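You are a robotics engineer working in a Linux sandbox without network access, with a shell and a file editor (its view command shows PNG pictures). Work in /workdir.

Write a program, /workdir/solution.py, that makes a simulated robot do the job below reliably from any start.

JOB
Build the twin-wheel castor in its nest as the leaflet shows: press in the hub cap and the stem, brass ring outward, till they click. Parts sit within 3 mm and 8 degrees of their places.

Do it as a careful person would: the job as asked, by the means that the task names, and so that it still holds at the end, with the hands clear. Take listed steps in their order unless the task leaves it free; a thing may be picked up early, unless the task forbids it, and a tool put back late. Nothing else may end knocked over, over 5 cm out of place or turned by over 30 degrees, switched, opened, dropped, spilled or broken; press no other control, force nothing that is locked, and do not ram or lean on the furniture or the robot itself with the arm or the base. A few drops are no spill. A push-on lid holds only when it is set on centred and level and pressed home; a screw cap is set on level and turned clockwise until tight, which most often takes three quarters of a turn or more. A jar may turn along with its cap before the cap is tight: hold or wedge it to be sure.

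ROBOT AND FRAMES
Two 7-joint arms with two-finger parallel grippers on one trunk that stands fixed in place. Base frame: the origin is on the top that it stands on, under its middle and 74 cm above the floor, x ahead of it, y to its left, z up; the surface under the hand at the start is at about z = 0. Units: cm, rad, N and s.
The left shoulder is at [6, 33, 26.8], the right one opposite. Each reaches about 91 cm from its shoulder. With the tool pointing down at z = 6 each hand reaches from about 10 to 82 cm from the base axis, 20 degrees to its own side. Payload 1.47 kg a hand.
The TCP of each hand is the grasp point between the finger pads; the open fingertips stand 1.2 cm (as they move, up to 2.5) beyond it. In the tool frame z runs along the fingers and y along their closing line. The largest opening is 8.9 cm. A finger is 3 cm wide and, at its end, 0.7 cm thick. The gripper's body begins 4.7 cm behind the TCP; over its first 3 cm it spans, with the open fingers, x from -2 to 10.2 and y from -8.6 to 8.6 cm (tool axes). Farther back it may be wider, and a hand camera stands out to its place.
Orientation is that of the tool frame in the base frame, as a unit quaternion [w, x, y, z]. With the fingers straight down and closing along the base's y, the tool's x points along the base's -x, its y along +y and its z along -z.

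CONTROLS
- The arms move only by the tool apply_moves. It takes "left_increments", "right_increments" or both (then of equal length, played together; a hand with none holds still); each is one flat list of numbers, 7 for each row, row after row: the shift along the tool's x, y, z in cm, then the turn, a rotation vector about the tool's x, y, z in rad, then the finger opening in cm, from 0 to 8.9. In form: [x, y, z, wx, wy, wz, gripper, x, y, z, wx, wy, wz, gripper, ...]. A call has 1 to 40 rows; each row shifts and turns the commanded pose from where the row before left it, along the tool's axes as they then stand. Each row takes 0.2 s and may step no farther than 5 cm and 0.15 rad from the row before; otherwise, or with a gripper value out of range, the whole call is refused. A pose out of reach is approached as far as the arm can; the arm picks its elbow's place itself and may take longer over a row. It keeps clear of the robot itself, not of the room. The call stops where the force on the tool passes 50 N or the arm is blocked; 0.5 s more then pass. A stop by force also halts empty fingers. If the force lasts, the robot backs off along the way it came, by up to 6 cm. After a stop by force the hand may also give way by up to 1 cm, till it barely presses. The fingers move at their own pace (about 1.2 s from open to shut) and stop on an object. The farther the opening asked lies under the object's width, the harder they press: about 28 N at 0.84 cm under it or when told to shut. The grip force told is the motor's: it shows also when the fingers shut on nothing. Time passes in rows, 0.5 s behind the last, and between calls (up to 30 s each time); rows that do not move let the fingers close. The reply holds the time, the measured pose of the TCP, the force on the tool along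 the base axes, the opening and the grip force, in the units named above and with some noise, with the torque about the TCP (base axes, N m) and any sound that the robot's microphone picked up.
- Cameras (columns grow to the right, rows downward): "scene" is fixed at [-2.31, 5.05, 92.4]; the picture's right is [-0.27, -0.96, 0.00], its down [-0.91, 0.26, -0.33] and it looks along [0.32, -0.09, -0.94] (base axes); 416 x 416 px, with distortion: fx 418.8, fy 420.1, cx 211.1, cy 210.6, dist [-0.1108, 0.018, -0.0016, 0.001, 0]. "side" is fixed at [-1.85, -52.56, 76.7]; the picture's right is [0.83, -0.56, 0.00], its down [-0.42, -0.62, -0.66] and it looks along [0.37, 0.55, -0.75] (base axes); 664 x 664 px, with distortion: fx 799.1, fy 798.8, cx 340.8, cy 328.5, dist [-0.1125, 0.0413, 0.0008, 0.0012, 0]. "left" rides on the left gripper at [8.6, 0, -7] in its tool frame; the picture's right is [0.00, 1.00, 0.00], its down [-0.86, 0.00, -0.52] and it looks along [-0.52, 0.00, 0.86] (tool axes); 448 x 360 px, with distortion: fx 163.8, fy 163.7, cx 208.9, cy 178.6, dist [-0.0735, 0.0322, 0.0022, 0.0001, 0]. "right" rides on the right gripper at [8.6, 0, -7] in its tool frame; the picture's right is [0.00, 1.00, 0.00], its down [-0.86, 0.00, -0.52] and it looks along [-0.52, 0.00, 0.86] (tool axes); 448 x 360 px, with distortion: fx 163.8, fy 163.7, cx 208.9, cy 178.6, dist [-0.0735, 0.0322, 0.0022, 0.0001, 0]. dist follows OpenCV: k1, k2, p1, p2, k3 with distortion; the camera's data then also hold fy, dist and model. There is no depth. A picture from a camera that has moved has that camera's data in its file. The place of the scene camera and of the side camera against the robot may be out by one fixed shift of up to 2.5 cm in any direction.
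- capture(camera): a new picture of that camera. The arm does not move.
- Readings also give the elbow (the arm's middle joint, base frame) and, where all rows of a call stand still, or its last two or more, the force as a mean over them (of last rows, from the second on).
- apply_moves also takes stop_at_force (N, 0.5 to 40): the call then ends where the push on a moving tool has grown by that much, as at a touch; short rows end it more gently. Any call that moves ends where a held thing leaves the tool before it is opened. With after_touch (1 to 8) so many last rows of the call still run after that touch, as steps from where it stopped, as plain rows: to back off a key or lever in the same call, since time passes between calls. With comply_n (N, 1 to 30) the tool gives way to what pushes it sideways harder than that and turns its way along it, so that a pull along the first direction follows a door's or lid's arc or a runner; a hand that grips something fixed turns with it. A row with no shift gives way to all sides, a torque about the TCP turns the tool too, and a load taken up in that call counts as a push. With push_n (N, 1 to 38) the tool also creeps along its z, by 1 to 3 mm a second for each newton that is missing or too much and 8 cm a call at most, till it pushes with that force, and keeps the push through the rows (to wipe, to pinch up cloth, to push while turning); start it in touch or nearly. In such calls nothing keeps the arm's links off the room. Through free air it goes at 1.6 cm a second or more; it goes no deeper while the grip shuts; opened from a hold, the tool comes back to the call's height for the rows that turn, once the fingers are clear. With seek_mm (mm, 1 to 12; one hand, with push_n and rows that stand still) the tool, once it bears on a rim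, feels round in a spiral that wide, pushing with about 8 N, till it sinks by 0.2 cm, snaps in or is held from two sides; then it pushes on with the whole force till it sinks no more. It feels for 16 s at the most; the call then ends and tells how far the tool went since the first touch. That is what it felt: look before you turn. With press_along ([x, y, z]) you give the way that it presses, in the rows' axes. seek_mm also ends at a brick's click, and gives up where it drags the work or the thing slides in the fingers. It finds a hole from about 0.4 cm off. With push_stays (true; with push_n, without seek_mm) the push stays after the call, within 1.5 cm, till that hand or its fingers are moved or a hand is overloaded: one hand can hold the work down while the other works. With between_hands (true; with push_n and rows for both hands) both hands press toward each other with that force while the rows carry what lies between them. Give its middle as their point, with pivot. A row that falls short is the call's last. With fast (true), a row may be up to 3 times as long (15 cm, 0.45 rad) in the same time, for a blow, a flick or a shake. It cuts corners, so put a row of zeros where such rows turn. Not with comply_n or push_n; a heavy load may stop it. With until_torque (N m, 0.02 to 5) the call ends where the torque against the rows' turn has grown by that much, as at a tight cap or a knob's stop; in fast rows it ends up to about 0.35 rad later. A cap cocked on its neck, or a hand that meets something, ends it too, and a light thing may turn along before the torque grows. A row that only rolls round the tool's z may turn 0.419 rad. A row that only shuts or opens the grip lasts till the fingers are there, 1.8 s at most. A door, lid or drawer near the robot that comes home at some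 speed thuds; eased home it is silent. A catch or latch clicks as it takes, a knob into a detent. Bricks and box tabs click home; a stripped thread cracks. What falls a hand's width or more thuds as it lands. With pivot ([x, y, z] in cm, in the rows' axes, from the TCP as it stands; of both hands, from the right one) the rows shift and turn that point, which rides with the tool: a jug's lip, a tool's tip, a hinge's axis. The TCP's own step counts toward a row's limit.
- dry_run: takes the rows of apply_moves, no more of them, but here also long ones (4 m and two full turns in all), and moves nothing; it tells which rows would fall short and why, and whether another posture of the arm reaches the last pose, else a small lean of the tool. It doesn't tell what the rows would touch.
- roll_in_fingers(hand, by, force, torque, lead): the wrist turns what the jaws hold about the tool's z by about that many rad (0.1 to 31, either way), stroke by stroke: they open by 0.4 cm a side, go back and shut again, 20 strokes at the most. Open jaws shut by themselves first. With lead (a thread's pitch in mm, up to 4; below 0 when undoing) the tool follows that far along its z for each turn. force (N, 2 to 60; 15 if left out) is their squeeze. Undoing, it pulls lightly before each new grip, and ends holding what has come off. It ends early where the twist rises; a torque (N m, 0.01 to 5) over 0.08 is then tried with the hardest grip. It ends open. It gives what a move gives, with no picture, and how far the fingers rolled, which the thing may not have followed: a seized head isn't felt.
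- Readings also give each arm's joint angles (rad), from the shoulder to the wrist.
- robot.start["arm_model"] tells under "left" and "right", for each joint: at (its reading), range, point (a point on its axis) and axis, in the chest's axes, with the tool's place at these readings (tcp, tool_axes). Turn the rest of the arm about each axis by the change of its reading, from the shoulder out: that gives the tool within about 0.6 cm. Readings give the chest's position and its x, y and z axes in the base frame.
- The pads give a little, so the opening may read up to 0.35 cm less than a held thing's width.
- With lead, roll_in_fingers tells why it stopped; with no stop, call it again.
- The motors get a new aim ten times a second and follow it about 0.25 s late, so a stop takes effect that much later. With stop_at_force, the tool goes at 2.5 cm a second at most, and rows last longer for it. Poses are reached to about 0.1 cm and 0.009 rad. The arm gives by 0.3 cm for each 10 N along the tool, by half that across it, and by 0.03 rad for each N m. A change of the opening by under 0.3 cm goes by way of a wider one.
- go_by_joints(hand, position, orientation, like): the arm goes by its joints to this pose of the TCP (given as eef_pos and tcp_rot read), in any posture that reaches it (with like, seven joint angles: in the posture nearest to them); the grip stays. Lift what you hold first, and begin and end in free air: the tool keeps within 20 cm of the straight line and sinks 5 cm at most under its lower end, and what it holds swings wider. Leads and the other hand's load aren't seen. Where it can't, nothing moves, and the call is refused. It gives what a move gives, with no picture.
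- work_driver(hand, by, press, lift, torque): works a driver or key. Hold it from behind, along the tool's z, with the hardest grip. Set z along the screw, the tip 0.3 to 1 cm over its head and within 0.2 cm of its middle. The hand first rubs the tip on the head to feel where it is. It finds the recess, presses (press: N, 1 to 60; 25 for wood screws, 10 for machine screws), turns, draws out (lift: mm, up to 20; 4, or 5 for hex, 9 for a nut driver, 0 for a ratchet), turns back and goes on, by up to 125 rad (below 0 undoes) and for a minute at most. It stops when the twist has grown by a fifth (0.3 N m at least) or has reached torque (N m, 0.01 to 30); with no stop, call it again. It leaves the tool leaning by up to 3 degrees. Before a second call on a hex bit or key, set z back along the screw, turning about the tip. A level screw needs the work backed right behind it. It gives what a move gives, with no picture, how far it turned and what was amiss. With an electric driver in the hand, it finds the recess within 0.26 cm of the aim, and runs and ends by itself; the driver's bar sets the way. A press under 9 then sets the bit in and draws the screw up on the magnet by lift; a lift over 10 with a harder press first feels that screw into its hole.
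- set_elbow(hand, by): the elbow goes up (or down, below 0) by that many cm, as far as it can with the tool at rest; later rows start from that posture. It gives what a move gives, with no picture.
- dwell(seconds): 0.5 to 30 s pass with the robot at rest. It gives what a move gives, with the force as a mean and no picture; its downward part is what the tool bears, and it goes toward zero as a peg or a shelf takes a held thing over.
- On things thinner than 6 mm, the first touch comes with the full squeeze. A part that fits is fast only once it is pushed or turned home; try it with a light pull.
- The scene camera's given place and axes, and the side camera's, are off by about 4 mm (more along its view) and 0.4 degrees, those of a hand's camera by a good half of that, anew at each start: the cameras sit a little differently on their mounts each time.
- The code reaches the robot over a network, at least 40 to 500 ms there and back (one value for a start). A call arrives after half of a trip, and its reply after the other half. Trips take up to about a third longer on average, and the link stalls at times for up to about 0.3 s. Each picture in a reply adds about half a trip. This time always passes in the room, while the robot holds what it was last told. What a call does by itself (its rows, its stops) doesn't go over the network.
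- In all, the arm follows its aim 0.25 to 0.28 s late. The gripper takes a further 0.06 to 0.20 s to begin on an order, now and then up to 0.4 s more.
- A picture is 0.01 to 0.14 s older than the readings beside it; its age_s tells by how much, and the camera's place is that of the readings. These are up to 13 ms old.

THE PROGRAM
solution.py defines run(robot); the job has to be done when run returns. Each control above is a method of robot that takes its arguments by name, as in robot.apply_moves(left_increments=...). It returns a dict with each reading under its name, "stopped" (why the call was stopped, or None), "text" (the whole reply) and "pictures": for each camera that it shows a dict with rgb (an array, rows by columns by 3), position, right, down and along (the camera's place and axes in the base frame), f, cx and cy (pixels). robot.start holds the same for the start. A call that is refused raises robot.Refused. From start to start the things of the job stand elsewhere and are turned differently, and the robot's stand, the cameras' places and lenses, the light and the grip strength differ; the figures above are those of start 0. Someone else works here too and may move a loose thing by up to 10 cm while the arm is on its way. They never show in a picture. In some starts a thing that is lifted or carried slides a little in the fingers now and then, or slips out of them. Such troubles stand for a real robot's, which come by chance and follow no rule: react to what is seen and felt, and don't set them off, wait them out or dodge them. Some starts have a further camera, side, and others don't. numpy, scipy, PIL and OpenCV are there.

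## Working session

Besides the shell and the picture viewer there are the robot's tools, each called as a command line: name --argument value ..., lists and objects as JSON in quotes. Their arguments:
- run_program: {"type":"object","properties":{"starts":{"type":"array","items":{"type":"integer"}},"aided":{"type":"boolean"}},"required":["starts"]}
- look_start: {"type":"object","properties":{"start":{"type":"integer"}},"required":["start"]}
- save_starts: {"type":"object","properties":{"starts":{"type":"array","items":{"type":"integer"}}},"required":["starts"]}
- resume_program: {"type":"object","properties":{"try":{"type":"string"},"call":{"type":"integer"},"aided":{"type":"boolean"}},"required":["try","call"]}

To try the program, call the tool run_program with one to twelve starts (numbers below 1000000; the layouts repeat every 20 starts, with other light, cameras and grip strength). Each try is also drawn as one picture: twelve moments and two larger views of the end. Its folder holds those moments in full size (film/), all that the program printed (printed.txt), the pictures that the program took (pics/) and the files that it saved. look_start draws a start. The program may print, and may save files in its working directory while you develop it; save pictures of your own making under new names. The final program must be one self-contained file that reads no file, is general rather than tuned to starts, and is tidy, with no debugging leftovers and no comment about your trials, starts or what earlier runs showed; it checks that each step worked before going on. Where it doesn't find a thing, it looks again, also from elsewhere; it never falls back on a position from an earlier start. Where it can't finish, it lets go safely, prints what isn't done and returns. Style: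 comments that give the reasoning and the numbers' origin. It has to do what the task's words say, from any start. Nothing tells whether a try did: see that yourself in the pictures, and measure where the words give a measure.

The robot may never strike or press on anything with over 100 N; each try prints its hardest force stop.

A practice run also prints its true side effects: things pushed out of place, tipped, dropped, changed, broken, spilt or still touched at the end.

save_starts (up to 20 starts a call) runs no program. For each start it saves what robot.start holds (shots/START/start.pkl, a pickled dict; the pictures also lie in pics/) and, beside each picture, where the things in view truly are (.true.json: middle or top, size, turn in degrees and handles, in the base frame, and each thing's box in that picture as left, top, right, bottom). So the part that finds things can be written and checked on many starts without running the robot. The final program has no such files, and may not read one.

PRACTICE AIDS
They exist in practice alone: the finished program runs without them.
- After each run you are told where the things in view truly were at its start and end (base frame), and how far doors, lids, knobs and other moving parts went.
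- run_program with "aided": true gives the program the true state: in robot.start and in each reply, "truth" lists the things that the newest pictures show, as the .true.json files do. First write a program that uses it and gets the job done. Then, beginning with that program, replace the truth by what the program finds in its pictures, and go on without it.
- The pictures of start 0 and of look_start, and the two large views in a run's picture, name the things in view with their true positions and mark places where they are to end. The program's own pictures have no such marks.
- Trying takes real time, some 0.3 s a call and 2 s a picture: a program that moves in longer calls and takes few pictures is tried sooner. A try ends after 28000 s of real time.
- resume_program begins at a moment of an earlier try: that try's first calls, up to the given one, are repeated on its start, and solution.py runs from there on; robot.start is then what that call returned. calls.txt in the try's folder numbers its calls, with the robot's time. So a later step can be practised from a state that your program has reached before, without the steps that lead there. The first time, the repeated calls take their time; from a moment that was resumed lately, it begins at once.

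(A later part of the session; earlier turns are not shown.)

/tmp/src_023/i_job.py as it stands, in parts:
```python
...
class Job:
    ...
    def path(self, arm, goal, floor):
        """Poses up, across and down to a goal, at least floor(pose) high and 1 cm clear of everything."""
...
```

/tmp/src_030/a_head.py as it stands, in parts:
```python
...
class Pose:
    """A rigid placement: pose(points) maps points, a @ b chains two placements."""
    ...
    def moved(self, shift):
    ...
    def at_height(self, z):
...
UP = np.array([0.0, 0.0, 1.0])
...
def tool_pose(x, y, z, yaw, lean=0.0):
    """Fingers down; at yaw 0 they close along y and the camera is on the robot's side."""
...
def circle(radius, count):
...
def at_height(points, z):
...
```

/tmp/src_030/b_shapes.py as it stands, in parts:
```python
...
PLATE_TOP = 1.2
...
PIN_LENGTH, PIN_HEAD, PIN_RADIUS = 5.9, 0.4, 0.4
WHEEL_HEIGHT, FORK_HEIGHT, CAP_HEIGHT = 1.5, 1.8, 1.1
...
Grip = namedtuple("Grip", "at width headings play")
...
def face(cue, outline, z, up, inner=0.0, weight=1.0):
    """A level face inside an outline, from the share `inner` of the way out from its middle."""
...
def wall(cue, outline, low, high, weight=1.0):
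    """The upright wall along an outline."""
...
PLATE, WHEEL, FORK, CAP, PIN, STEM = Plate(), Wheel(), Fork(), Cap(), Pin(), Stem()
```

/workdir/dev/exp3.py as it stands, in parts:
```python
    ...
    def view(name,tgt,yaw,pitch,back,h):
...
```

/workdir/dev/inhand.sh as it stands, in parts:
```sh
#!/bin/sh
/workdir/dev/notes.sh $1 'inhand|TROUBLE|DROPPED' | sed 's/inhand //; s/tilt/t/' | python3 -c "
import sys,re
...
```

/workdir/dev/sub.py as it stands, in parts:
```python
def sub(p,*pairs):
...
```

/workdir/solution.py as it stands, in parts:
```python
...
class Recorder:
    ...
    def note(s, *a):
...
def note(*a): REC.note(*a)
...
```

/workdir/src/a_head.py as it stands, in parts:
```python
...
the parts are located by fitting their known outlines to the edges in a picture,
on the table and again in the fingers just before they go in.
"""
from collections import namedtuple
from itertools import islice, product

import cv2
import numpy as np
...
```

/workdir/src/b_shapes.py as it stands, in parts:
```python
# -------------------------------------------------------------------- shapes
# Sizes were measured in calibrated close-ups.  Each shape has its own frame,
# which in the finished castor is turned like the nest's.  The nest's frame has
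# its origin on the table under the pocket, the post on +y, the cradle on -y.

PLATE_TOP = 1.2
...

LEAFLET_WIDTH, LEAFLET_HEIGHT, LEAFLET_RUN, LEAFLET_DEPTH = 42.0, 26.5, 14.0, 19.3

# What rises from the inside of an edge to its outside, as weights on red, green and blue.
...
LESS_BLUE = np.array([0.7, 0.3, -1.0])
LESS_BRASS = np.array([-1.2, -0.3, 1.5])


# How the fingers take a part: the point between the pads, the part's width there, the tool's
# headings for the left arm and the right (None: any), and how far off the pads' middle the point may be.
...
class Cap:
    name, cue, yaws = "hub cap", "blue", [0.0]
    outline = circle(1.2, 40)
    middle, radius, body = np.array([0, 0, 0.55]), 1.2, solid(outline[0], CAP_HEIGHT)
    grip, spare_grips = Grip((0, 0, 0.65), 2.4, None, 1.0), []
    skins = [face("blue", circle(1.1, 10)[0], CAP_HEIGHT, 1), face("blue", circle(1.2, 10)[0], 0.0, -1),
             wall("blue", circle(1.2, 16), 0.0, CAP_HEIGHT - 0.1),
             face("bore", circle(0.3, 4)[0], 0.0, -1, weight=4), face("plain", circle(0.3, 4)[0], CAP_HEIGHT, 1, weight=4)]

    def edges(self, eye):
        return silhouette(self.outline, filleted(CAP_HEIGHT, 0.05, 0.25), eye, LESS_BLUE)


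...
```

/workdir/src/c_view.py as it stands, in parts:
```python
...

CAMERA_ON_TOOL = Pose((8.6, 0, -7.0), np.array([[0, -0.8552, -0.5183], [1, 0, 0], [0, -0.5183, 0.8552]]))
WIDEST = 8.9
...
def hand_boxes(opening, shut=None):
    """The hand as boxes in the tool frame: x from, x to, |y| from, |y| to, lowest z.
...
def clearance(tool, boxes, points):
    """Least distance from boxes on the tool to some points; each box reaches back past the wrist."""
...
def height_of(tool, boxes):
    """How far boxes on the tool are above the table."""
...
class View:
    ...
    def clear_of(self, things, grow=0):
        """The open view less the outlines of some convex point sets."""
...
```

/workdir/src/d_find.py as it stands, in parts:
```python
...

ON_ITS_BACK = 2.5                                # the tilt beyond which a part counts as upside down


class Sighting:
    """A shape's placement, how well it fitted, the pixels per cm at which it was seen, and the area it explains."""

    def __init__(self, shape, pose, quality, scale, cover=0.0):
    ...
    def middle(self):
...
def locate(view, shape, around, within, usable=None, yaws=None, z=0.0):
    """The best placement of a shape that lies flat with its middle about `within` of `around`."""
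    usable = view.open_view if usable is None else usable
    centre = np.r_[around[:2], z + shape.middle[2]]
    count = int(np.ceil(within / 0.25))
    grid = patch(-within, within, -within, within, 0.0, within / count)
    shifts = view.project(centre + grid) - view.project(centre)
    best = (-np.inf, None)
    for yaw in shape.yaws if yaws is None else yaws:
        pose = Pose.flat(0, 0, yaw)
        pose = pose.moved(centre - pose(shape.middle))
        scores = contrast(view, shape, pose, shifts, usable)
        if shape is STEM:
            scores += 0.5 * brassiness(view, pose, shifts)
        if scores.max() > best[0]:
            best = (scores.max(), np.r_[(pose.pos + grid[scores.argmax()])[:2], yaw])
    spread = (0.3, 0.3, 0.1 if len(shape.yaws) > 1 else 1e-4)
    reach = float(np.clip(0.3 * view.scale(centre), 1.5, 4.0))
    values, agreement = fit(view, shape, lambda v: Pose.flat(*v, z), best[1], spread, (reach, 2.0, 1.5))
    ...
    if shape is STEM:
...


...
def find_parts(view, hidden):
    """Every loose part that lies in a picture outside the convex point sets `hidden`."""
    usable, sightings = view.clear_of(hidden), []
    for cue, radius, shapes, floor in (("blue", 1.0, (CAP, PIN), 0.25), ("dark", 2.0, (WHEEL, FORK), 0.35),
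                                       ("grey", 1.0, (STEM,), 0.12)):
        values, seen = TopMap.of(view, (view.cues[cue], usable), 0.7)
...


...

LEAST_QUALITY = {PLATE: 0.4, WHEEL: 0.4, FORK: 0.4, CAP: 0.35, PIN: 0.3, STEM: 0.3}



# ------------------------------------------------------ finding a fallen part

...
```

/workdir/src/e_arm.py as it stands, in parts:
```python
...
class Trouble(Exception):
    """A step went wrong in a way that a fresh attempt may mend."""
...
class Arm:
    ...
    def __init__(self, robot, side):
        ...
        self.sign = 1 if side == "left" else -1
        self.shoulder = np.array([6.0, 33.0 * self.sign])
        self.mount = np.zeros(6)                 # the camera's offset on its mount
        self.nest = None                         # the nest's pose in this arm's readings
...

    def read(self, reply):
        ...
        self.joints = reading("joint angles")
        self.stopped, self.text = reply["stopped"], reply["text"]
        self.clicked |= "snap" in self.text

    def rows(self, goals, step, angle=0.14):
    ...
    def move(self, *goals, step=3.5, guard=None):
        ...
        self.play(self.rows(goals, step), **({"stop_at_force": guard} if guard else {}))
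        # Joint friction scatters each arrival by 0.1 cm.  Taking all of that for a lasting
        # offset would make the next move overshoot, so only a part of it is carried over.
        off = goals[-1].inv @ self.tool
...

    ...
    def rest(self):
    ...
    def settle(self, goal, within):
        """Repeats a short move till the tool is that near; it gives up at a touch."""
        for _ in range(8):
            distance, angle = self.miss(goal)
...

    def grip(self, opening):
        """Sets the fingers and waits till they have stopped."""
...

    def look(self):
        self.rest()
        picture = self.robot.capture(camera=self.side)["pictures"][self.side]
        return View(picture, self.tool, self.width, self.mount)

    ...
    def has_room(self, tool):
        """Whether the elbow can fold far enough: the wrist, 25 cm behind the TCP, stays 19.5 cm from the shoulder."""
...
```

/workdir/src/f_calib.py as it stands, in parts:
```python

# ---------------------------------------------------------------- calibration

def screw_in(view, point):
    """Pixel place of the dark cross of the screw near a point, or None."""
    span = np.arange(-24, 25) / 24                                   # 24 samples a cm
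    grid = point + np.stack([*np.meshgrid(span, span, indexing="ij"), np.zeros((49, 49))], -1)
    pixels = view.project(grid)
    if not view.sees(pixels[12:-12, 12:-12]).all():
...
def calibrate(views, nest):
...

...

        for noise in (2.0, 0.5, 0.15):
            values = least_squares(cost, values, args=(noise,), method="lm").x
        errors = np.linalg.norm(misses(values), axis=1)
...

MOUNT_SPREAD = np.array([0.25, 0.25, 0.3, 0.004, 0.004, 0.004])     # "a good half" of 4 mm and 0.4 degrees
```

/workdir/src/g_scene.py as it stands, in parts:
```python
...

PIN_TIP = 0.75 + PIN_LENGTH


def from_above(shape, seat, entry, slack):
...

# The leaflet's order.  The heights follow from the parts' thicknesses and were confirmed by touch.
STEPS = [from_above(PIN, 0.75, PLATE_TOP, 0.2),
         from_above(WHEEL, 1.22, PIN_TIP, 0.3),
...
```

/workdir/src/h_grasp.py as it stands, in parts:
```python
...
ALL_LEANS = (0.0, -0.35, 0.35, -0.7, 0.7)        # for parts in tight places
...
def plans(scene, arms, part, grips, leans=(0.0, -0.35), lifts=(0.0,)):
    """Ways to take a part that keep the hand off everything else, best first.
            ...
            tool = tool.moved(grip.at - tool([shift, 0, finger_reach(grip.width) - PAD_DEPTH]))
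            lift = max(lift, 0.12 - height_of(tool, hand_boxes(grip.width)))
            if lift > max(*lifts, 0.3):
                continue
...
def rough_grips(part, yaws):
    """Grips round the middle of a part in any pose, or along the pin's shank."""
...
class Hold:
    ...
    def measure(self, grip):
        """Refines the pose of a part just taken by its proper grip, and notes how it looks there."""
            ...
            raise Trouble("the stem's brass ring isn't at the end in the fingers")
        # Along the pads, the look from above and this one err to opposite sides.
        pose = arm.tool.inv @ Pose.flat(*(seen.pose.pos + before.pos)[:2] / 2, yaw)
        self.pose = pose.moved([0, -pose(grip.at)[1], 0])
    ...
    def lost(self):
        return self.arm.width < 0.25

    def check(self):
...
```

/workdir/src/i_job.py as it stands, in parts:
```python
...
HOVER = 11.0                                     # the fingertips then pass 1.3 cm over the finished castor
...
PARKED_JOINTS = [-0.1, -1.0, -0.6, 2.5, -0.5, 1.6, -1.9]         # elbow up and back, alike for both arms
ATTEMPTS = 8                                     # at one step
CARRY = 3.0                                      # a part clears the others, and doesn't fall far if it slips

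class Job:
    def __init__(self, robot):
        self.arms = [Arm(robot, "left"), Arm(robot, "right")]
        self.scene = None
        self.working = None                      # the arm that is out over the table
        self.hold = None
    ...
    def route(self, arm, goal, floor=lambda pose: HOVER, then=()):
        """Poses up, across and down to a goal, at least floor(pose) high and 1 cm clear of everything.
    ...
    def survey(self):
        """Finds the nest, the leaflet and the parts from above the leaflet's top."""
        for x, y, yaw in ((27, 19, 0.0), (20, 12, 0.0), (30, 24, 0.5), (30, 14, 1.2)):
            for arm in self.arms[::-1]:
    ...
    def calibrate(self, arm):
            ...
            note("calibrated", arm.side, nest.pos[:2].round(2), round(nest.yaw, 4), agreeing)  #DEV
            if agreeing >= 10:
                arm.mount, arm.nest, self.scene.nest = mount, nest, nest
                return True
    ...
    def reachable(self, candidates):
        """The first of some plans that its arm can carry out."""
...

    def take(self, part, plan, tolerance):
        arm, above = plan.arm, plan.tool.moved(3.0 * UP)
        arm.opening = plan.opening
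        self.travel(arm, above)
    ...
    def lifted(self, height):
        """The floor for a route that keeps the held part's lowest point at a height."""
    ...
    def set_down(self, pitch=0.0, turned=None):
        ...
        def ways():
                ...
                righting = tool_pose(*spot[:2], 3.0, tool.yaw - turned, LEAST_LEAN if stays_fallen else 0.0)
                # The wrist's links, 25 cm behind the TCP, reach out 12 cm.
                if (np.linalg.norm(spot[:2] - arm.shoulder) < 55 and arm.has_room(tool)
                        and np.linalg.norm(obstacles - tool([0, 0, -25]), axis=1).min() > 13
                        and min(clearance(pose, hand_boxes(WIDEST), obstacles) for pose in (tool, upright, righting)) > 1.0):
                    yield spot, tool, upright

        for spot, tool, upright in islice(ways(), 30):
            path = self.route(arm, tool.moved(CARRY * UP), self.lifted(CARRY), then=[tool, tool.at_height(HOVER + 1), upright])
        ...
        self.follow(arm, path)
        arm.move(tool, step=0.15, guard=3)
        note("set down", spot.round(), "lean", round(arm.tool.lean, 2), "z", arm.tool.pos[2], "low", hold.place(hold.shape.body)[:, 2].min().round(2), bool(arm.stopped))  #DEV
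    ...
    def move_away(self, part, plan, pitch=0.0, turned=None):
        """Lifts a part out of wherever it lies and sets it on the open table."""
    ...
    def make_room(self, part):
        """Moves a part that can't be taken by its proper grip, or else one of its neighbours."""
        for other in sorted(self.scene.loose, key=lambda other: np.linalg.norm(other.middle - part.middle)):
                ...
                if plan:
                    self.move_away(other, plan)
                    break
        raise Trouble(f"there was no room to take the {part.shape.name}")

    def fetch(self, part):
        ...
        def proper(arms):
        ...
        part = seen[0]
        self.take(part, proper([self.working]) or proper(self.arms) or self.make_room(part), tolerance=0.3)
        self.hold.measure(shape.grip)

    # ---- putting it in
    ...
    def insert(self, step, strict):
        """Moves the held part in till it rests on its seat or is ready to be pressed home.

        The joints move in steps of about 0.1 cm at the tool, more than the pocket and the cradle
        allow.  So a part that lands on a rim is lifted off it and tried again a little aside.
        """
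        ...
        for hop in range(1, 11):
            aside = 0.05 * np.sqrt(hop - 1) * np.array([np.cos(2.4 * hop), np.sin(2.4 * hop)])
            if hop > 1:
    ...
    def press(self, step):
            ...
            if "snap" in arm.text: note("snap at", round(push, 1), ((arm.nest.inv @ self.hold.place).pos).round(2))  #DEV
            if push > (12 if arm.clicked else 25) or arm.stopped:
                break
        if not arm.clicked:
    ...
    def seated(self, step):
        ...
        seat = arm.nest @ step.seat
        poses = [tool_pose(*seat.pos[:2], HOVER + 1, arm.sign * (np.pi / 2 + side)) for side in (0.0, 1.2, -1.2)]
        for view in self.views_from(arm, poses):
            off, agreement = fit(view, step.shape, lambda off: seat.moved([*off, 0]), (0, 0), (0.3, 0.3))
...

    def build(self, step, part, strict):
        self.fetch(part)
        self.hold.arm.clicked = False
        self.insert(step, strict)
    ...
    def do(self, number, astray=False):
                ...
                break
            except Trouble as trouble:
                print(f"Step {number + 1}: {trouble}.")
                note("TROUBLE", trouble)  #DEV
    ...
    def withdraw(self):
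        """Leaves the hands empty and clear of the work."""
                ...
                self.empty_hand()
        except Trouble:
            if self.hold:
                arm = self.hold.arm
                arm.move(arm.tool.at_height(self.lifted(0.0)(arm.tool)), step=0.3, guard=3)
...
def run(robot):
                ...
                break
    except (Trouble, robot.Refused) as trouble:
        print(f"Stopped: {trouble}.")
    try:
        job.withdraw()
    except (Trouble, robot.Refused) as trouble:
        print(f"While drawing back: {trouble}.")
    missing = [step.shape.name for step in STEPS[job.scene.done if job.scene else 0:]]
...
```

View /workdir/v/a.png

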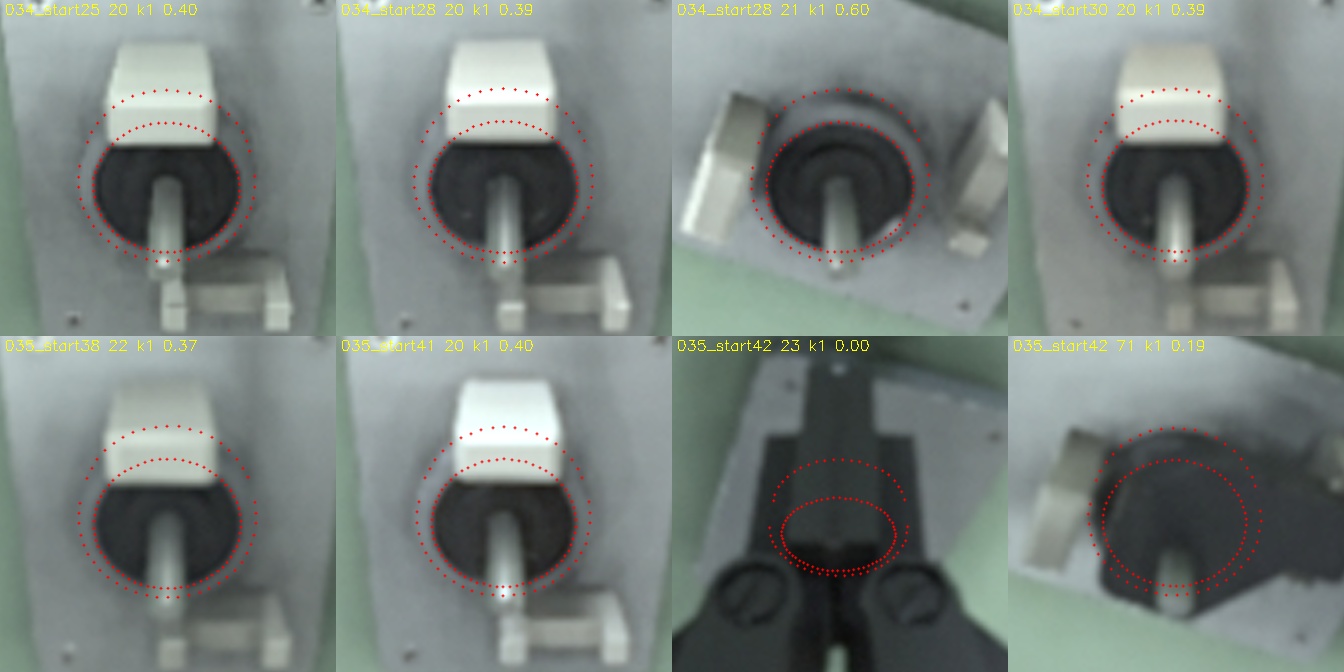

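```bash
cd /workdir; cp -r src /tmp/src_035; cat dev/sub.py; cat src/[a-y]_*.py | grep -v '#DEV' | awk 'length>120 {print length": "$0}'
```

```text
def sub(p,*pairs):
    p='/workdir/'+p; s=open(p).read()
    for a,b in zip(pairs[::2],pairs[1::2]):
        assert a in s,(p,a[:60])
        s=s.replace(a,b)
    open(p,'w').write(s)
123:              face("bore", circle(0.3, 4)[0], 0.0, -1, weight=4), face("plain", circle(0.3, 4)[0], CAP_HEIGHT, 1, weight=4)]
123:         shift = offsets[best] + 0.5 * np.clip(0.5 * (before - after) / np.minimum(before - 2 * peak + after, -1e-6), -1, 1)
127:                         merit = (min(room, 1.2) + slack - 3 * abs(lean - leans[0]) - 0.7 * abs(shift) - 3 * lift - arm.setbacks
121:             grips.append(Grip(part.middle + across * (extent.max() + extent.min()) / 2, np.ptp(extent), (yaw, yaw), 1.0))
124:         paths = sorted(map(path_by, (None, 0.0, 1.0)), key=lambda path: max(pose.pos[2] for pose in path) + 0.4 * len(path))
125:                         and min(clearance(pose, hand_boxes(WIDEST), obstacles) for pose in (tool, upright, righting)) > 1.0):
127:             path = self.route(arm, tool.moved(CARRY * UP), self.lifted(CARRY), then=[tool, tool.at_height(HOVER + 1), upright])
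121:             plan = self.reachable(plans(self.scene, self.arms, part, rough_grips(part, yaws), ALL_LEANS, (0, 0.25, 0.5)))
```

```bash
cd /workdir/dev; cat > /tmp/ed1.py <<'E'
import sys; sys.path.insert(0,'/workdir/dev')
from sub import sub
sub('src/a_head.py',
'''on the table and again in the fingers just before they go in.
"""''','''on the table and again in the fingers just before they go in.

Each step is checked before the next: the cap and the stem by their click, the
other parts by a picture of them in their seats.  A part that has been moved or
has fallen is looked for anew, turned right way up if need be, and put in again.
"""''')

sub('src/b_shapes.py',
'''# Sizes were measured in calibrated close-ups.  Each shape has its own frame,
# which in the finished castor is turned like the nest's.  The nest's frame has
# its origin on the table under the pocket, the post on +y, the cradle on -y.
''','''# The sizes are those of the kit, measured in calibrated close-ups.  Each shape has
# its own frame, which in the finished castor is turned like the nest's.  The nest's
# frame has its origin on the table under the pocket, the post on +y, the cradle on -y.
#
# A shape has: the colour `cue` that it shows, the `yaws` to try for it, its `middle`,
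# a rough `radius`, its `body` as points (to keep clear of) and its `edges` (to fit).
# A loose part also has its proper `grip`, `spare_grips` that serve only to move it,
# and `skins` by which it is known when it has fallen.
''',
'''LEAFLET_WIDTH, LEAFLET_HEIGHT, LEAFLET_RUN, LEAFLET_DEPTH = 42.0, 26.5, 14.0, 19.3
''','''# The leaflet's face leans back by its run; its stand reaches back to its depth.
LEAFLET_WIDTH, LEAFLET_HEIGHT, LEAFLET_RUN, LEAFLET_DEPTH = 42.0, 26.5, 14.0, 19.3
''',
'''LESS_BRASS = np.array([-1.2, -0.3, 1.5])


''','''LESS_BRASS = np.array([-1.2, -0.3, 1.5])

''',
'''             wall("blue", circle(1.2, 16), 0.0, CAP_HEIGHT - 0.1),
             face("bore", circle(0.3, 4)[0], 0.0, -1, weight=4), face("plain", circle(0.3, 4)[0], CAP_HEIGHT, 1, weight=4)]
''','''             wall("blue", circle(1.2, 16), 0.0, CAP_HEIGHT - 0.1),
             face("bore", circle(0.3, 4)[0], 0.0, -1, weight=4),         # only this tells which way up it is
             face("plain", circle(0.3, 4)[0], CAP_HEIGHT, 1, weight=4)]
''',
'''CAMERA_ON_TOOL = Pose(''','''# The camera's place and axes and the largest opening, from the robot's data.
CAMERA_ON_TOOL = Pose(''')

sub('src/c_view.py',
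'''        shift = offsets[best] + 0.5 * np.clip(0.5 * (before - after) / np.minimum(before - 2 * peak + after, -1e-6), -1, 1)
''','''        # A parabola through the three steepest samples places the step between them.
        vertex = 0.5 * (before - after) / np.minimum(before - 2 * peak + after, -1e-6)
        shift = offsets[best] + 0.5 * np.clip(vertex, -1, 1)
''')

sub('src/d_find.py',
'''counts as upside down
''','''counts as upside down

# A fit's quality is the step of its cue across the outline: about 1 at best, 0 on the bare top.
# It is lower for the small parts, whose outlines blur into their insides.
LEAST_QUALITY = {PLATE: 0.4, WHEEL: 0.4, FORK: 0.4, CAP: 0.35, PIN: 0.3, STEM: 0.3}
''',
'''LEAST_QUALITY = {PLATE: 0.4, WHEEL: 0.4, FORK: 0.4, CAP: 0.35, PIN: 0.3, STEM: 0.3}



''','''''',
'''    count = int(np.ceil(within / 0.25))
''','''    # A search on a 0.25 cm grid brings the outline within the edge fit's reach.
    count = int(np.ceil(within / 0.25))
''',
'''    usable, sightings = view.clear_of(hidden), []
''','''    usable, sightings = view.clear_of(hidden), []
    # Spots that have a cue inside a radius and lack it on a ring outside are tried with the shapes of that cue.
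''')

sub('src/e_arm.py',
'''        # Joint friction scatters each arrival by 0.1 cm.  Taking all of that for a lasting
''','''        # Poses are reached only to about 0.1 cm.  Taking all of that for a lasting
''',
'''        self.shoulder = np.array([6.0, 33.0 * self.sign])
''','''        self.shoulder = np.array([6.0, 33.0 * self.sign])                # from the robot's data
''',
'''        self.stopped, self.text = reply["stopped"], reply["text"]
        self.clicked |= "snap" in self.text
''','''        self.stopped = reply["stopped"]
        self.clicked |= "snap" in reply["text"]  # what the microphone makes of a click
        self.text = reply["text"]  #DEV
''',
'''    def look(self):
        self.rest()
''','''    def look(self):
        self.rest()                              # a picture is up to 0.14 s older than its readings
''',
'''        """Repeats a short move till the tool is that near; it gives up at a touch."""
''','''        """Repeats a short move till the tool is that near, and turned within 0.012 rad; it gives up at a touch."""
''')

sub('src/f_calib.py',
'''# ---------------------------------------------------------------- calibration

''','''# ---------------------------------------------------------------- calibration

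# How far a hand camera may sit off its given place: a good half of 4 mm and 0.4 degrees.
MOUNT_SPREAD = np.array([0.25, 0.25, 0.3, 0.004, 0.004, 0.004])


''',
'''

MOUNT_SPREAD = np.array([0.25, 0.25, 0.3, 0.004, 0.004, 0.004])     # "a good half" of 4 mm and 0.4 degrees
''','',
'''        for noise in (2.0, 0.5, 0.15):
''','''        for noise in (2.0, 0.5, 0.15):           # pixels; ever stricter, so that a wrong sighting drops out
''')

sub('src/g_scene.py',
'''The heights follow from the parts' thicknesses and were confirmed by touch.''',
'''The heights follow from the pocket's depth and the parts' thicknesses.''',
'''PIN_TIP = 0.75 + PIN_LENGTH
''','''POCKET_FLOOR = 0.75
PIN_TIP = POCKET_FLOOR + PIN_LENGTH
''',
'''from_above(PIN, 0.75, PLATE_TOP, 0.2)''','''from_above(PIN, POCKET_FLOOR, PLATE_TOP, 0.2)''')

sub('src/h_grasp.py',
'''                        merit = (min(room, 1.2) + slack - 3 * abs(lean - leans[0]) - 0.7 * abs(shift) - 3 * lift - arm.setbacks
                                 - 0.03 * np.linalg.norm(part.middle[:2] - arm.shoulder) - 0.03 * roll ** 3)
''','''                        merit = (min(room, 1.2) + slack - 3 * abs(lean - leans[0]) - 0.7 * abs(shift) - 3 * lift
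                                 - 0.03 * np.linalg.norm(part.middle[:2] - arm.shoulder) - 0.03 * roll ** 3
                                 - arm.setbacks)
''',
'''            grips.append(Grip(part.middle + across * (extent.max() + extent.min()) / 2, np.ptp(extent), (yaw, yaw), 1.0))
''','''            between = part.middle + across * (extent.max() + extent.min()) / 2
            grips.append(Grip(between, np.ptp(extent), (yaw, yaw), 1.0))
''',
'''            lift = max(lift, 0.12 - height_of(tool, hand_boxes(grip.width)))
''','''            # The fingertips stay 0.12 cm off the table, just more than the arm may miss a pose by.
            lift = max(lift, 0.12 - height_of(tool, hand_boxes(grip.width)))
''',
'''        return self.arm.width < 0.25
''','''        return self.arm.width < 0.25             # the pin's shank, less what the pads give, reads 0.45 at least
''',
'''        # Along the pads, the look from above and this one err to opposite sides.
''','''        # Along the pads, the mean of the look from above and this one is better than either.
''')

sub('src/i_job.py',
'''ATTEMPTS = 8                                     # at one step
''','''ATTEMPTS = 12                                    # at one step
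TOUCH = 3.0                                      # N; the force readings scatter by about 1
''',
'''guard=3)''','''guard=TOUCH)''',
'''        self.scene = None
        self.working''','''        self.troubles = (Trouble, robot.Refused)
        self.scene = None
        self.working''',
'''        paths = sorted(map(path_by, (None, 0.0, 1.0)), key=lambda path: max(pose.pos[2] for pose in path) + 0.4 * len(path))
''','''        paths = sorted(map(path_by, (None, 0.0, 1.0)),
                       key=lambda path: max(pose.pos[2] for pose in path) + 0.4 * len(path))
''',
'''                # The wrist's links, 25 cm behind the TCP, reach out 12 cm.
                if (np.linalg.norm(spot[:2] - arm.shoulder) < 55 and arm.has_room(tool)
                        and np.linalg.norm(obstacles - tool([0, 0, -25]), axis=1).min() > 13
                        and min(clearance(pose, hand_boxes(WIDEST), obstacles) for pose in (tool, upright, righting)) > 1.0):
                    yield spot, tool, upright
''','''                # The wrist's links, 25 cm behind the TCP, reach out 12 cm.
                if (np.linalg.norm(spot[:2] - arm.shoulder) < 55 and arm.has_room(tool)
                        and np.linalg.norm(obstacles - tool([0, 0, -25]), axis=1).min() > 13
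                        and all(clearance(pose, hand_boxes(WIDEST), obstacles) > 1.0
                                for pose in (tool, upright, righting))):
                    yield spot, tool, upright
''',
'''            path = self.route(arm, tool.moved(CARRY * UP), self.lifted(CARRY), then=[tool, tool.at_height(HOVER + 1), upright])
''','''            path = self.route(arm, tool.moved(CARRY * UP), self.lifted(CARRY),
                              then=[tool, tool.at_height(HOVER + 1), upright])
''',
'''            plan = self.reachable(plans(self.scene, self.arms, part, rough_grips(part, yaws), ALL_LEANS, (0, 0.25, 0.5)))
''','''            grips = rough_grips(part, yaws)
            plan = self.reachable(plans(self.scene, self.arms, part, grips, ALL_LEANS, (0, 0.25, 0.5)))
''',
'''        """Moves a part that can't be taken by its proper grip, or else one of its neighbours."""''',
'''        """Moves a part that can't be taken by its proper grip, or else one of its neighbours; tells whether it did."""''',
'''                    self.move_away(other, plan)
                    break
        raise Trouble(f"there was no room to take the {part.shape.name}")
''','''                    self.move_away(other, plan)
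                    return True
        return False
''',
'''        self.take(part, proper([self.working]) or proper(self.arms) or self.make_room(part), tolerance=0.3)
        self.hold.measure(shape.grip)
''','''        plan = proper([self.working]) or proper(self.arms)
        if not plan:
            made = self.make_room(part)
            raise Trouble(f"room had to be made to take the {shape.name}" if made else
                          f"there is no room to take the {shape.name}")
        self.take(part, plan, tolerance=0.3)
        self.hold.measure(shape.grip)
''',
'''    def take(self, part, plan, tolerance):
''','''    def take(self, part, plan, tolerance):
        """Feels its way down round a part and grips it; the opening must come within `tolerance` of its width."""
''',
'''        for x, y, yaw in ((27, 19, 0.0),''','''        # Side by side, the two wide-angle cameras see all the table; the later poses are for second looks.
        for x, y, yaw in ((27, 19, 0.0),''',
'''            if agreeing >= 10:
''','''            if agreeing >= 10:                   # of 24; that is twice what the nine unknowns need
''',
'''            aside = 0.05 * np.sqrt(hop - 1)''','''            # A sunflower spiral covers the 0.15 cm round the seat evenly.
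            aside = 0.05 * np.sqrt(hop - 1)''',
'''        The joints move in steps of about 0.1 cm at the tool, more than the pocket and the cradle
        allow.  So a part''','''        Poses are reached to about 0.1 cm, which is more than the pocket and the cradle
        allow.  So a part''',
'''            if push > (12 if arm.clicked else 25) or arm.stopped:
''','''            # It ends firmly home, or else before the part would slide in the 28 N grip.
            if push > (12 if arm.clicked else 25) or arm.stopped:
''',
'''        poses = [tool_pose(*seat.pos[:2], HOVER + 1, arm.sign * (np.pi / 2 + side)) for side in (0.0, 1.2, -1.2)]
''','''        # Post and pin hide some of the outline, so 40 % of it will do, and there are three sides to look from.
        poses = [tool_pose(*seat.pos[:2], HOVER + 1, arm.sign * (np.pi / 2 + side)) for side in (0.0, 1.2, -1.2)]
''',
'''    def build(self, step, part, strict):
''','''    def build(self, step, part, strict):
        """One attempt at a step; unless strict, a part that looks askew in the fingers is tried all the same."""
''',
'''            except Trouble as trouble:
                print(f"Step''','''            except self.troubles as trouble:
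                print(f"Step''',
'''        except Trouble:
            if self.hold:
''','''        except self.troubles:
            # With no room elsewhere, the part is lowered onto whatever is under it.
            if self.hold:
''',
'''    except (Trouble, robot.Refused) as trouble:
        print(f"Stopped: {trouble}.")
    try:
        job.withdraw()
    except (Trouble, robot.Refused) as trouble:
''','''    except Exception as trouble:                 # whatever it is, the hands must still let go safely
        print(f"Stopped: {trouble}.")
        note(_tb.format_exc())  #DEV
    try:
        job.withdraw()
    except job.troubles as trouble:
''')
E
python3 /tmp/ed1.py; cd /workdir; cat > dev/final.sh <<'E'
#!/bin/sh
# final build: sources without the dev lines
cd /workdir; cat src/[a-y]_*.py | grep -v '#DEV' | python3 -c "
import sys,re
s=sys.stdin.read()
s=re.sub(r'\n{2,}(# -{10})', r'\n\n\n\1', s); s=re.sub(r'\n{4,}','\n\n\n',s)
sys.stdout.write(s.rstrip()+'\n')" > solution.py
python3 - <<'P'
import ast,re,builtins
s=open('/workdir/solution.py').read(); t=ast.parse(s)
exec(compile(s,'s','exec'),g:={})
words=re.findall(r'[A-Za-z_]\w*',re.sub(r'""".*?"""|#[^\n]*','',s,flags=re.S))
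defs=set()
for n in ast.walk(t):
    if isinstance(n,(ast.FunctionDef,ast.ClassDef)): defs.add(n.name)
    if isinstance(n,ast.Name) and isinstance(n.ctx,ast.Store): defs.add(n.id)
    if isinstance(n,ast.Attribute) and isinstance(n.ctx,ast.Store): defs.add(n.attr)
    if isinstance(n,ast.arg): defs.add(n.arg)
    if isinstance(n,ast.alias): defs.add(n.asname or n.name)
    if isinstance(n,ast.ExceptHandler): defs.add(n.name)
print('used once:',[d for d in defs if d and words.count(d)<2])
print('undefined:',{n.id for n in ast.walk(t) if isinstance(n,ast.Name) and n.id not in defs and not hasattr(builtins,n.id)})
print('long:',[(i+1,len(l)) for i,l in enumerate(s.split('\n')) if len(l)>120], 'lines',s.count('\n'))
P
E
chmod +x dev/final.sh; dev/final.sh; grep -n -i -E 'trial|start [0-9]|run [0-9]|earlier|debug|note\(|open\(' solution.py
```

```text
used once: ['__add__', '__call__', '__matmul__']
undefined: set()
long: [(296, 123), (536, 123), (1182, 127), (1207, 121), (1346, 124), (1513, 125), (1517, 127), (1552, 121)] lines 1759
554:        def misses(trial):
555:            return np.sum((view.project(place(trial)(edges.points)) - targets) * normals, 1)[found]
557:        def cost(trial):
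559:            miss = misses(trial) / (0.25 * reach)
560:            return np.r_[np.sign(miss) * np.sqrt(np.log1p(miss ** 2)), (trial - start) / spread]
1022:        def misses(trial):
1024:                view.remount(trial[:6])
1025:            pose = Pose.flat(*trial[6:])
1028:        def cost(trial, noise):
1029:            miss = misses(trial).ravel() / noise
1030:            return np.r_[np.sign(miss) * np.sqrt(4 * np.log1p(miss ** 2 / 4)), trial[:6] / MOUNT_SPREAD]Traceback (most recent call last):
  File "/tmp/ed1.py", line 12, in <module>
    sub('src/b_shapes.py',
    ~~~^^^^^^^^^^^^^^^^^^^
    '''# Sizes were measured in calibrated close-ups.  Each shape has its own frame,
    ^^^^^^^^^^^^^^^^^^^^^^^^^^^^^^^^^^^^^^^^^^^^^^^^^^^^^^^^^^^^^^^^^^^^^^^^^^^^^^^^
    ...<27 lines>...
    '''CAMERA_ON_TOOL = Pose(''','''# The camera's place and axes and the largest opening, from the robot's data.
    ^^^^^^^^^^^^^^^^^^^^^^^^^^^^^^^^^^^^^^^^^^^^^^^^^^^^^^^^^^^^^^^^^^^^^^^^^^^^^^^^^^^^^^^^^^^^^^^^^^^^^^^^^^^^^
    CAMERA_ON_TOOL = Pose(''')
    ^^^^^^^^^^^^^^^^^^^^^^^^^^
  File "/workdir/dev/sub.py", line 4, in sub
    assert a in s,(p,a[:60])
           ^^^^^^
AssertionError: ('/workdir/src/b_shapes.py', 'CAMERA_ON_TOOL = Pose(')
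```

```bash
cd /workdir; cp /tmp/src_035/*.py src/; python3 - <<'E'
s=open('/tmp/ed1.py').read()
old=""",
'''CAMERA_ON_TOOL = Pose(''','''# The camera's place and axes and the largest opening, from the robot's data.
CAMERA_ON_TOOL = Pose(''')

sub('src/c_view.py',
"""
new=""")

sub('src/c_view.py',
'''CAMERA_ON_TOOL = Pose(''','''# The camera's place and axes and the largest opening, from the robot's data.
CAMERA_ON_TOOL = Pose(''',
"""
assert old in s
open('/tmp/ed1.py','w').write(s.replace(old,new))
E
python3 /tmp/ed1.py && dev/final.sh
```

```text
used once: ['__call__', '__add__', '__matmul__']
undefined: set()
long: [] lines 1794
```

run_program --starts '[44,45,46,47,48,49,50,51,52,53,54,55]' --aided false

```text
start 44: the program ran to its end; ended at 418 s after 274 calls; force stops 0; side effects: none; picture: runs/036_start44/film.png
truly, at the start (base frame, cm): axle pin middle [21.1, -4.3, 3.0], turned 140.0 degrees; tyred wheel middle [19.8, 11.4, 0.8], turned -20.0 degrees; tyred wheel middle [38.6, 11.8, 0.8], turned 124.0 degrees; castor fork middle [31.9, 27.9, 0.9], turned 109.0 degrees; hub cap middle [22.1, -24.2, 0.6], turned -29.0 degrees; castor stem middle [26.9, -17.0, 0.7], turned 22.0 degrees; leaflet middle [55.0, -1.4, 13.3], turned -85.0 degrees
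truly, at the end (base frame, cm): axle pin middle [33.0, 2.1, 3.7], turned 168.0 degrees; tyred wheel middle [33.0, 2.1, 2.0], turned -34.0 degrees; tyred wheel middle [33.0, 2.1, 5.3], turned 169.0 degrees; castor fork middle [33.5, 0.9, 3.6], turned 99.0 degrees; hub cap middle [33.0, 2.1, 6.7], turned -60.0 degrees; castor stem middle [34.8, -2.6, 3.6], turned 1.0 degrees
The castor is built.

start 45: the program ran to its end; ended at 383 s after 244 calls; force stops 0; side effects: none; picture: runs/036_start45/film.png
truly, at the start (base frame, cm): axle pin middle [41.7, 11.9, 3.0], turned -123.0 degrees; tyred wheel middle [20.4, 18.6, 0.8], turned -86.0 degrees; tyred wheel middle [32.6, -33.6, 0.8], turned -11.0 degrees; castor fork middle [34.5, 21.0, 0.9], turned 95.0 degrees; hub cap middle [42.4, -12.9, 0.6], turned 178.0 degrees; castor stem middle [23.3, -18.0, 0.7], turned -20.0 degrees; leaflet middle [55.6, 8.0, 13.3], turned -90.0 degrees
truly, at the end (base frame, cm): axle pin middle [33.0, -2.9, 3.7], turned -153.0 degrees; tyred wheel middle [33.0, -3.0, 5.3], turned -117.0 degrees; tyred wheel middle [32.9, -3.0, 2.0], turned 50.0 degrees; castor fork middle [33.5, -4.1, 3.6], turned 96.0 degrees; hub cap middle [33.0, -2.9, 6.7], turned 88.0 degrees; castor stem middle [34.8, -7.6, 3.6], turned 0.0 degrees
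The castor is built.

start 46: the program ran to its end; ended at 358 s after 252 calls; force stops 0; side effects: none; picture: runs/036_start46/film.png
truly, at the start (base frame, cm): axle pin middle [19.3, 11.6, 3.0], turned -122.0 degrees; tyred wheel middle [25.8, 15.5, 0.8], turned -2.0 degrees; tyred wheel middle [23.3, -4.6, 0.8], turned -89.0 degrees; castor fork middle [24.6, 30.6, 0.9], turned 110.0 degrees; hub cap middle [36.5, 3.8, 0.6], turned -60.0 degrees; castor stem middle [35.5, -4.5, 0.7], turned 24.0 degrees; leaflet middle [58.0, 7.6, 13.3], turned -78.0 degrees
truly, at the end (base frame, cm): axle pin middle [33.0, 12.1, 3.7], turned -137.0 degrees; tyred wheel middle [33.0, 12.0, 2.0], turned -93.0 degrees; tyred wheel middle [33.0, 12.1, 5.3], turned -58.0 degrees; castor fork middle [33.5, 10.9, 3.6], turned 100.0 degrees; hub cap middle [33.0, 12.0, 6.7], turned -61.0 degrees; castor stem middle [34.8, 7.4, 3.6], turned 0.0 degrees
The castor is built.

start 47: the program ran to its end; ended at 478 s after 314 calls; force stops 0; side effects: none; picture: runs/036_start47/film.png
truly, at the start (base frame, cm): axle pin middle [18.6, 10.9, 3.0], turned 27.0 degrees; tyred wheel middle [23.6, 17.8, 0.8], turned 47.0 degrees; tyred wheel middle [22.2, -14.4, 0.8], turned 36.0 degrees; castor fork middle [19.2, 31.0, 0.9], turned 111.0 degrees; hub cap middle [11.6, 11.9, 0.6], turned -65.0 degrees; castor stem middle [27.6, -2.2, 0.7], turned 1.0 degrees; leaflet middle [50.0, -3.0, 13.3], turned -72.0 degrees
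truly, at the end (base frame, cm): axle pin middle [28.0, 7.1, 3.7], turned -4.0 degrees; tyred wheel middle [27.9, 7.1, 2.0], turned 6.0 degrees; tyred wheel middle [28.0, 7.0, 5.3], turned 79.0 degrees; castor fork middle [28.5, 5.9, 3.6], turned 93.0 degrees; hub cap middle [28.0, 7.1, 6.7], turned -97.0 degrees; castor stem middle [29.8, 2.4, 3.6], turned 1.0 degrees
Step 3: room had to be made to take the fork.
The castor is built.

start 48: the program ran to its end; ended at 586 s after 336 calls; force stops 0; side effects: none; picture: runs/036_start48/film.png
truly, at the start (base frame, cm): axle pin middle [36.2, 10.8, 3.0], turned -118.0 degrees; tyred wheel middle [26.1, -7.6, 0.8], turned 25.0 degrees; tyred wheel middle [26.7, -17.8, 0.8], turned -83.0 degrees; castor fork middle [36.6, 21.6, 0.9], turned 135.0 degrees; hub cap middle [18.8, 0.0, 0.6], turned 49.0 degrees; castor stem middle [33.9, -9.9, 0.7], turned -2.0 degrees; leaflet middle [56.8, -4.5, 13.3], turned -88.0 degrees
truly, at the end (base frame, cm): axle pin middle [33.0, 2.1, 3.7], turned -169.0 degrees; tyred wheel middle [33.0, 2.1, 2.0], turned 70.0 degrees; tyred wheel middle [33.0, 2.1, 5.3], turned -29.0 degrees; castor fork middle [33.5, 0.9, 3.6], turned 99.0 degrees; hub cap middle [33.0, 2.1, 6.7], turned 18.0 degrees; castor stem middle [34.8, -2.6, 3.6], turned 1.0 degrees
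Step 4: the wheel slipped out of the fingers.
The castor is built.

start 49: the program ran to its end; ended at 638 s after 425 calls; force stops 0; side effects: none; picture: runs/036_start49/film.png
truly, at the start (base frame, cm): axle pin middle [23.7, 5.3, 3.0], turned -81.0 degrees; tyred wheel middle [19.0, 19.9, 0.8], turned 21.0 degrees; tyred wheel middle [25.2, -3.0, 0.8], turned -131.0 degrees; castor fork middle [28.5, 22.3, 0.9], turned 135.0 degrees; hub cap middle [35.4, -26.3, 0.6], turned 81.0 degrees; castor stem middle [25.8, -15.3, 0.7], turned -32.0 degrees; leaflet middle [53.6, -2.4, 13.3], turned -74.0 degrees
truly, at the end (base frame, cm): axle pin middle [33.0, 2.1, 3.7], turned -110.0 degrees; tyred wheel middle [33.0, 2.1, 5.3], turned 20.0 degrees; tyred wheel middle [33.0, 2.1, 2.0], turned -56.0 degrees; castor fork middle [33.5, 0.9, 3.6], turned 96.0 degrees; hub cap middle [33.0, 2.1, 6.7], turned 144.0 degrees; castor stem middle [34.8, -2.6, 3.6], turned 1.0 degrees
Step 3: the fork slipped out of the fingers.
Step 5: the fingers shut at 0.0 cm, not on the hub cap.
Step 5: the hub cap has slid in the fingers.
The castor is built.

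start 50: the program ran to its end; ended at 448 s after 281 calls; force stops 0; side effects: none; picture: runs/036_start50/film.png
truly, at the start (base frame, cm): axle pin middle [40.7, 9.2, 3.0], turned 161.0 degrees; tyred wheel middle [42.8, -4.3, 0.8], turned -80.0 degrees; tyred wheel middle [15.8, -7.3, 0.8], turned -128.0 degrees; castor fork middle [29.5, 15.2, 0.9], turned 156.0 degrees; hub cap middle [41.7, -14.0, 0.6], turned 4.0 degrees; castor stem middle [32.8, -23.8, 0.7], turned -9.0 degrees; leaflet middle [59.7, -5.7, 13.3], turned -91.0 degrees
truly, at the end (base frame, cm): axle pin middle [33.0, -7.9, 3.7], turned 100.0 degrees; tyred wheel middle [33.0, -7.9, 5.3], turned -125.0 degrees; tyred wheel middle [33.0, -7.9, 2.0], turned -115.0 degrees; castor fork middle [33.5, -9.1, 3.6], turned 96.0 degrees; hub cap middle [33.0, -7.9, 6.7], turned 93.0 degrees; castor stem middle [34.7, -12.6, 3.6], turned -1.0 degrees
Step 2: the fingers met something beside the wheel.
The castor is built.

start 51: the program ran to its end; ended at 410 s after 279 calls; force stops 0; side effects: none; picture: runs/036_start51/film.png
truly, at the start (base frame, cm): axle pin middle [36.3, 22.2, 3.0], turned -164.0 degrees; tyred wheel middle [13.9, 7.7, 0.8], turned -115.0 degrees; tyred wheel middle [21.4, -29.6, 0.8], turned -90.0 degrees; castor fork middle [28.6, 12.4, 0.9], turned 79.0 degrees; hub cap middle [19.1, -10.3, 0.6], turned -63.0 degrees; castor stem middle [31.7, -7.4, 0.7], turned -38.0 degrees; leaflet middle [51.5, 8.7, 13.3], turned -91.0 degrees
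truly, at the end (base frame, cm): axle pin middle [27.9, 2.1, 3.7], turned 136.0 degrees; tyred wheel middle [27.9, 2.0, 2.0], turned -130.0 degrees; tyred wheel middle [27.9, 2.1, 5.3], turned -57.0 degrees; castor fork middle [28.4, 0.9, 3.6], turned 97.0 degrees; hub cap middle [27.9, 2.0, 6.7], turned -33.0 degrees; castor stem middle [29.7, -2.6, 3.6], turned 0.0 degrees
Step 6: the fingers shut at 1.61 cm, not on the stem.
The castor is built.

start 52: the program ran to its end; ended at 511 s after 345 calls; force stops 0; side effects: none; picture: runs/036_start52/film.png
truly, at the start (base frame, cm): axle pin middle [28.2, 32.0, 3.0], turned 145.0 degrees; tyred wheel middle [46.9, 29.0, 0.8], turned 166.0 degrees; tyred wheel middle [22.5, -27.8, 0.8], turned 156.0 degrees; castor fork middle [35.3, 26.6, 0.9], turned 105.0 degrees; hub cap middle [26.3, -13.6, 0.6], turned -29.0 degrees; castor stem middle [27.1, -5.1, 0.7], turned 12.0 degrees; leaflet middle [49.9, -4.8, 13.3], turned -98.0 degrees
truly, at the end (base frame, cm): axle pin middle [33.0, 2.1, 3.7], turned 99.0 degrees; tyred wheel middle [32.9, 2.1, 2.0], turned 77.0 degrees; tyred wheel middle [33.0, 2.1, 5.3], turned 143.0 degrees; castor fork middle [33.4, 0.9, 3.6], turned 95.0 degrees; hub cap middle [33.0, 2.1, 6.7], turned 45.0 degrees; castor stem middle [34.7, -2.6, 3.6], turned 0.0 degrees
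Step 6: room had to be made to take the stem.
The castor is built.

start 53: the program ran to its end; ended at 564 s after 354 calls; force stops 0; side effects: none; picture: runs/036_start53/film.png
truly, at the start (base frame, cm): axle pin middle [26.1, 6.4, 3.0], turned -156.0 degrees; tyred wheel middle [31.6, 26.1, 0.8], turned 91.0 degrees; tyred wheel middle [12.8, 2.8, 0.8], turned 22.0 degrees; castor fork middle [18.8, 41.3, 0.9], turned 152.0 degrees; hub cap middle [37.2, -14.1, 0.6], turned -68.0 degrees; castor stem middle [36.0, -3.4, 0.7], turned -42.0 degrees; leaflet middle [54.3, 23.4, 13.3], turned -75.0 degrees
truly, at the end (base frame, cm): axle pin middle [28.0, 17.1, 3.7], turned 157.0 degrees; tyred wheel middle [28.0, 17.0, 5.3], turned 89.0 degrees; tyred wheel middle [28.0, 17.0, 2.0], turned 65.0 degrees; castor fork middle [28.5, 15.8, 3.6], turned 97.0 degrees; hub cap middle [28.0, 17.1, 6.7], turned -10.0 degrees; castor stem middle [29.7, 12.4, 3.6], turned -1.0 degrees
Step 3: room had to be made to take the fork.
The castor is built.

start 54: the program ran to its end; ended at 2486 s after 1157 calls; force stops 0; side effects: none; picture: runs/036_start54/film.png
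truly, at the start (base frame, cm): axle pin middle [13.7, 16.1, 3.0], turned 168.0 degrees; tyred wheel middle [27.2, 15.7, 0.8], turned 176.0 degrees; tyred wheel middle [26.6, -2.8, 0.8], turned -102.0 degrees; castor fork middle [35.8, 30.5, 0.9], turned 133.0 degrees; hub cap middle [25.8, 7.2, 0.6], turned 1.0 degrees; castor stem middle [40.2, 2.9, 0.7], turned -25.0 degrees; leaflet middle [54.3, 12.7, 13.3], turned -87.0 degrees
truly, at the end (base frame, cm): axle pin middle [33.0, 7.1, 3.7], turned -170.0 degrees; tyred wheel middle [33.0, 7.1, 2.0], turned -103.0 degrees; tyred wheel middle [32.9, 7.1, 5.3], turned -170.0 degrees; castor fork middle [33.4, 5.9, 3.6], turned 97.0 degrees; hub cap middle [33.0, 7.1, 6.7], turned -89.0 degrees; castor stem middle [34.7, 2.4, 3.6], turned 0.0 degrees
Step 2: the fingers met something beside the wheel.
Step 3: the fork slipped out of the fingers.
Step 4: the wheel isn't in its seat.
Step 4: the wheel isn't where it was seen.
Step 4: the wheel isn't where it was seen.
Step 4: the wheel isn't where it was seen.
Step 4: the wheel isn't where it was seen.
Step 2: the wheel won't lie right way up.
Step 4: the wheel isn't where it was seen.
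Step 6: room had to be made to take the stem.
The castor is built.

start 55: the program ran to its end; ended at 382 s after 280 calls; force stops 0; side effects: none; picture: runs/036_start55/film.png
truly, at the start (base frame, cm): axle pin middle [10.2, 11.9, 3.0], turned -68.0 degrees; tyred wheel middle [25.3, 5.5, 0.8], turned -90.0 degrees; tyred wheel middle [15.5, -8.3, 0.8], turned 99.0 degrees; castor fork middle [24.3, 17.5, 0.9], turned 151.0 degrees; hub cap middle [22.7, -6.6, 0.6], turned -80.0 degrees; castor stem middle [29.3, -7.5, 0.7], turned -34.0 degrees; leaflet middle [53.8, -9.2, 13.3], turned -77.0 degrees
truly, at the end (base frame, cm): axle pin middle [33.0, 2.1, 3.7], turned -82.0 degrees; tyred wheel middle [33.0, 2.1, 2.0], turned -179.0 degrees; tyred wheel middle [33.0, 2.1, 5.3], turned 116.0 degrees; castor fork middle [33.5, 0.9, 3.6], turned 95.0 degrees; hub cap middle [33.0, 2.1, 6.7], turned -49.0 degrees; castor stem middle [34.8, -2.6, 3.6], turned 1.0 degrees
Step 3: the fingers met something beside the fork.
The castor is built.
```

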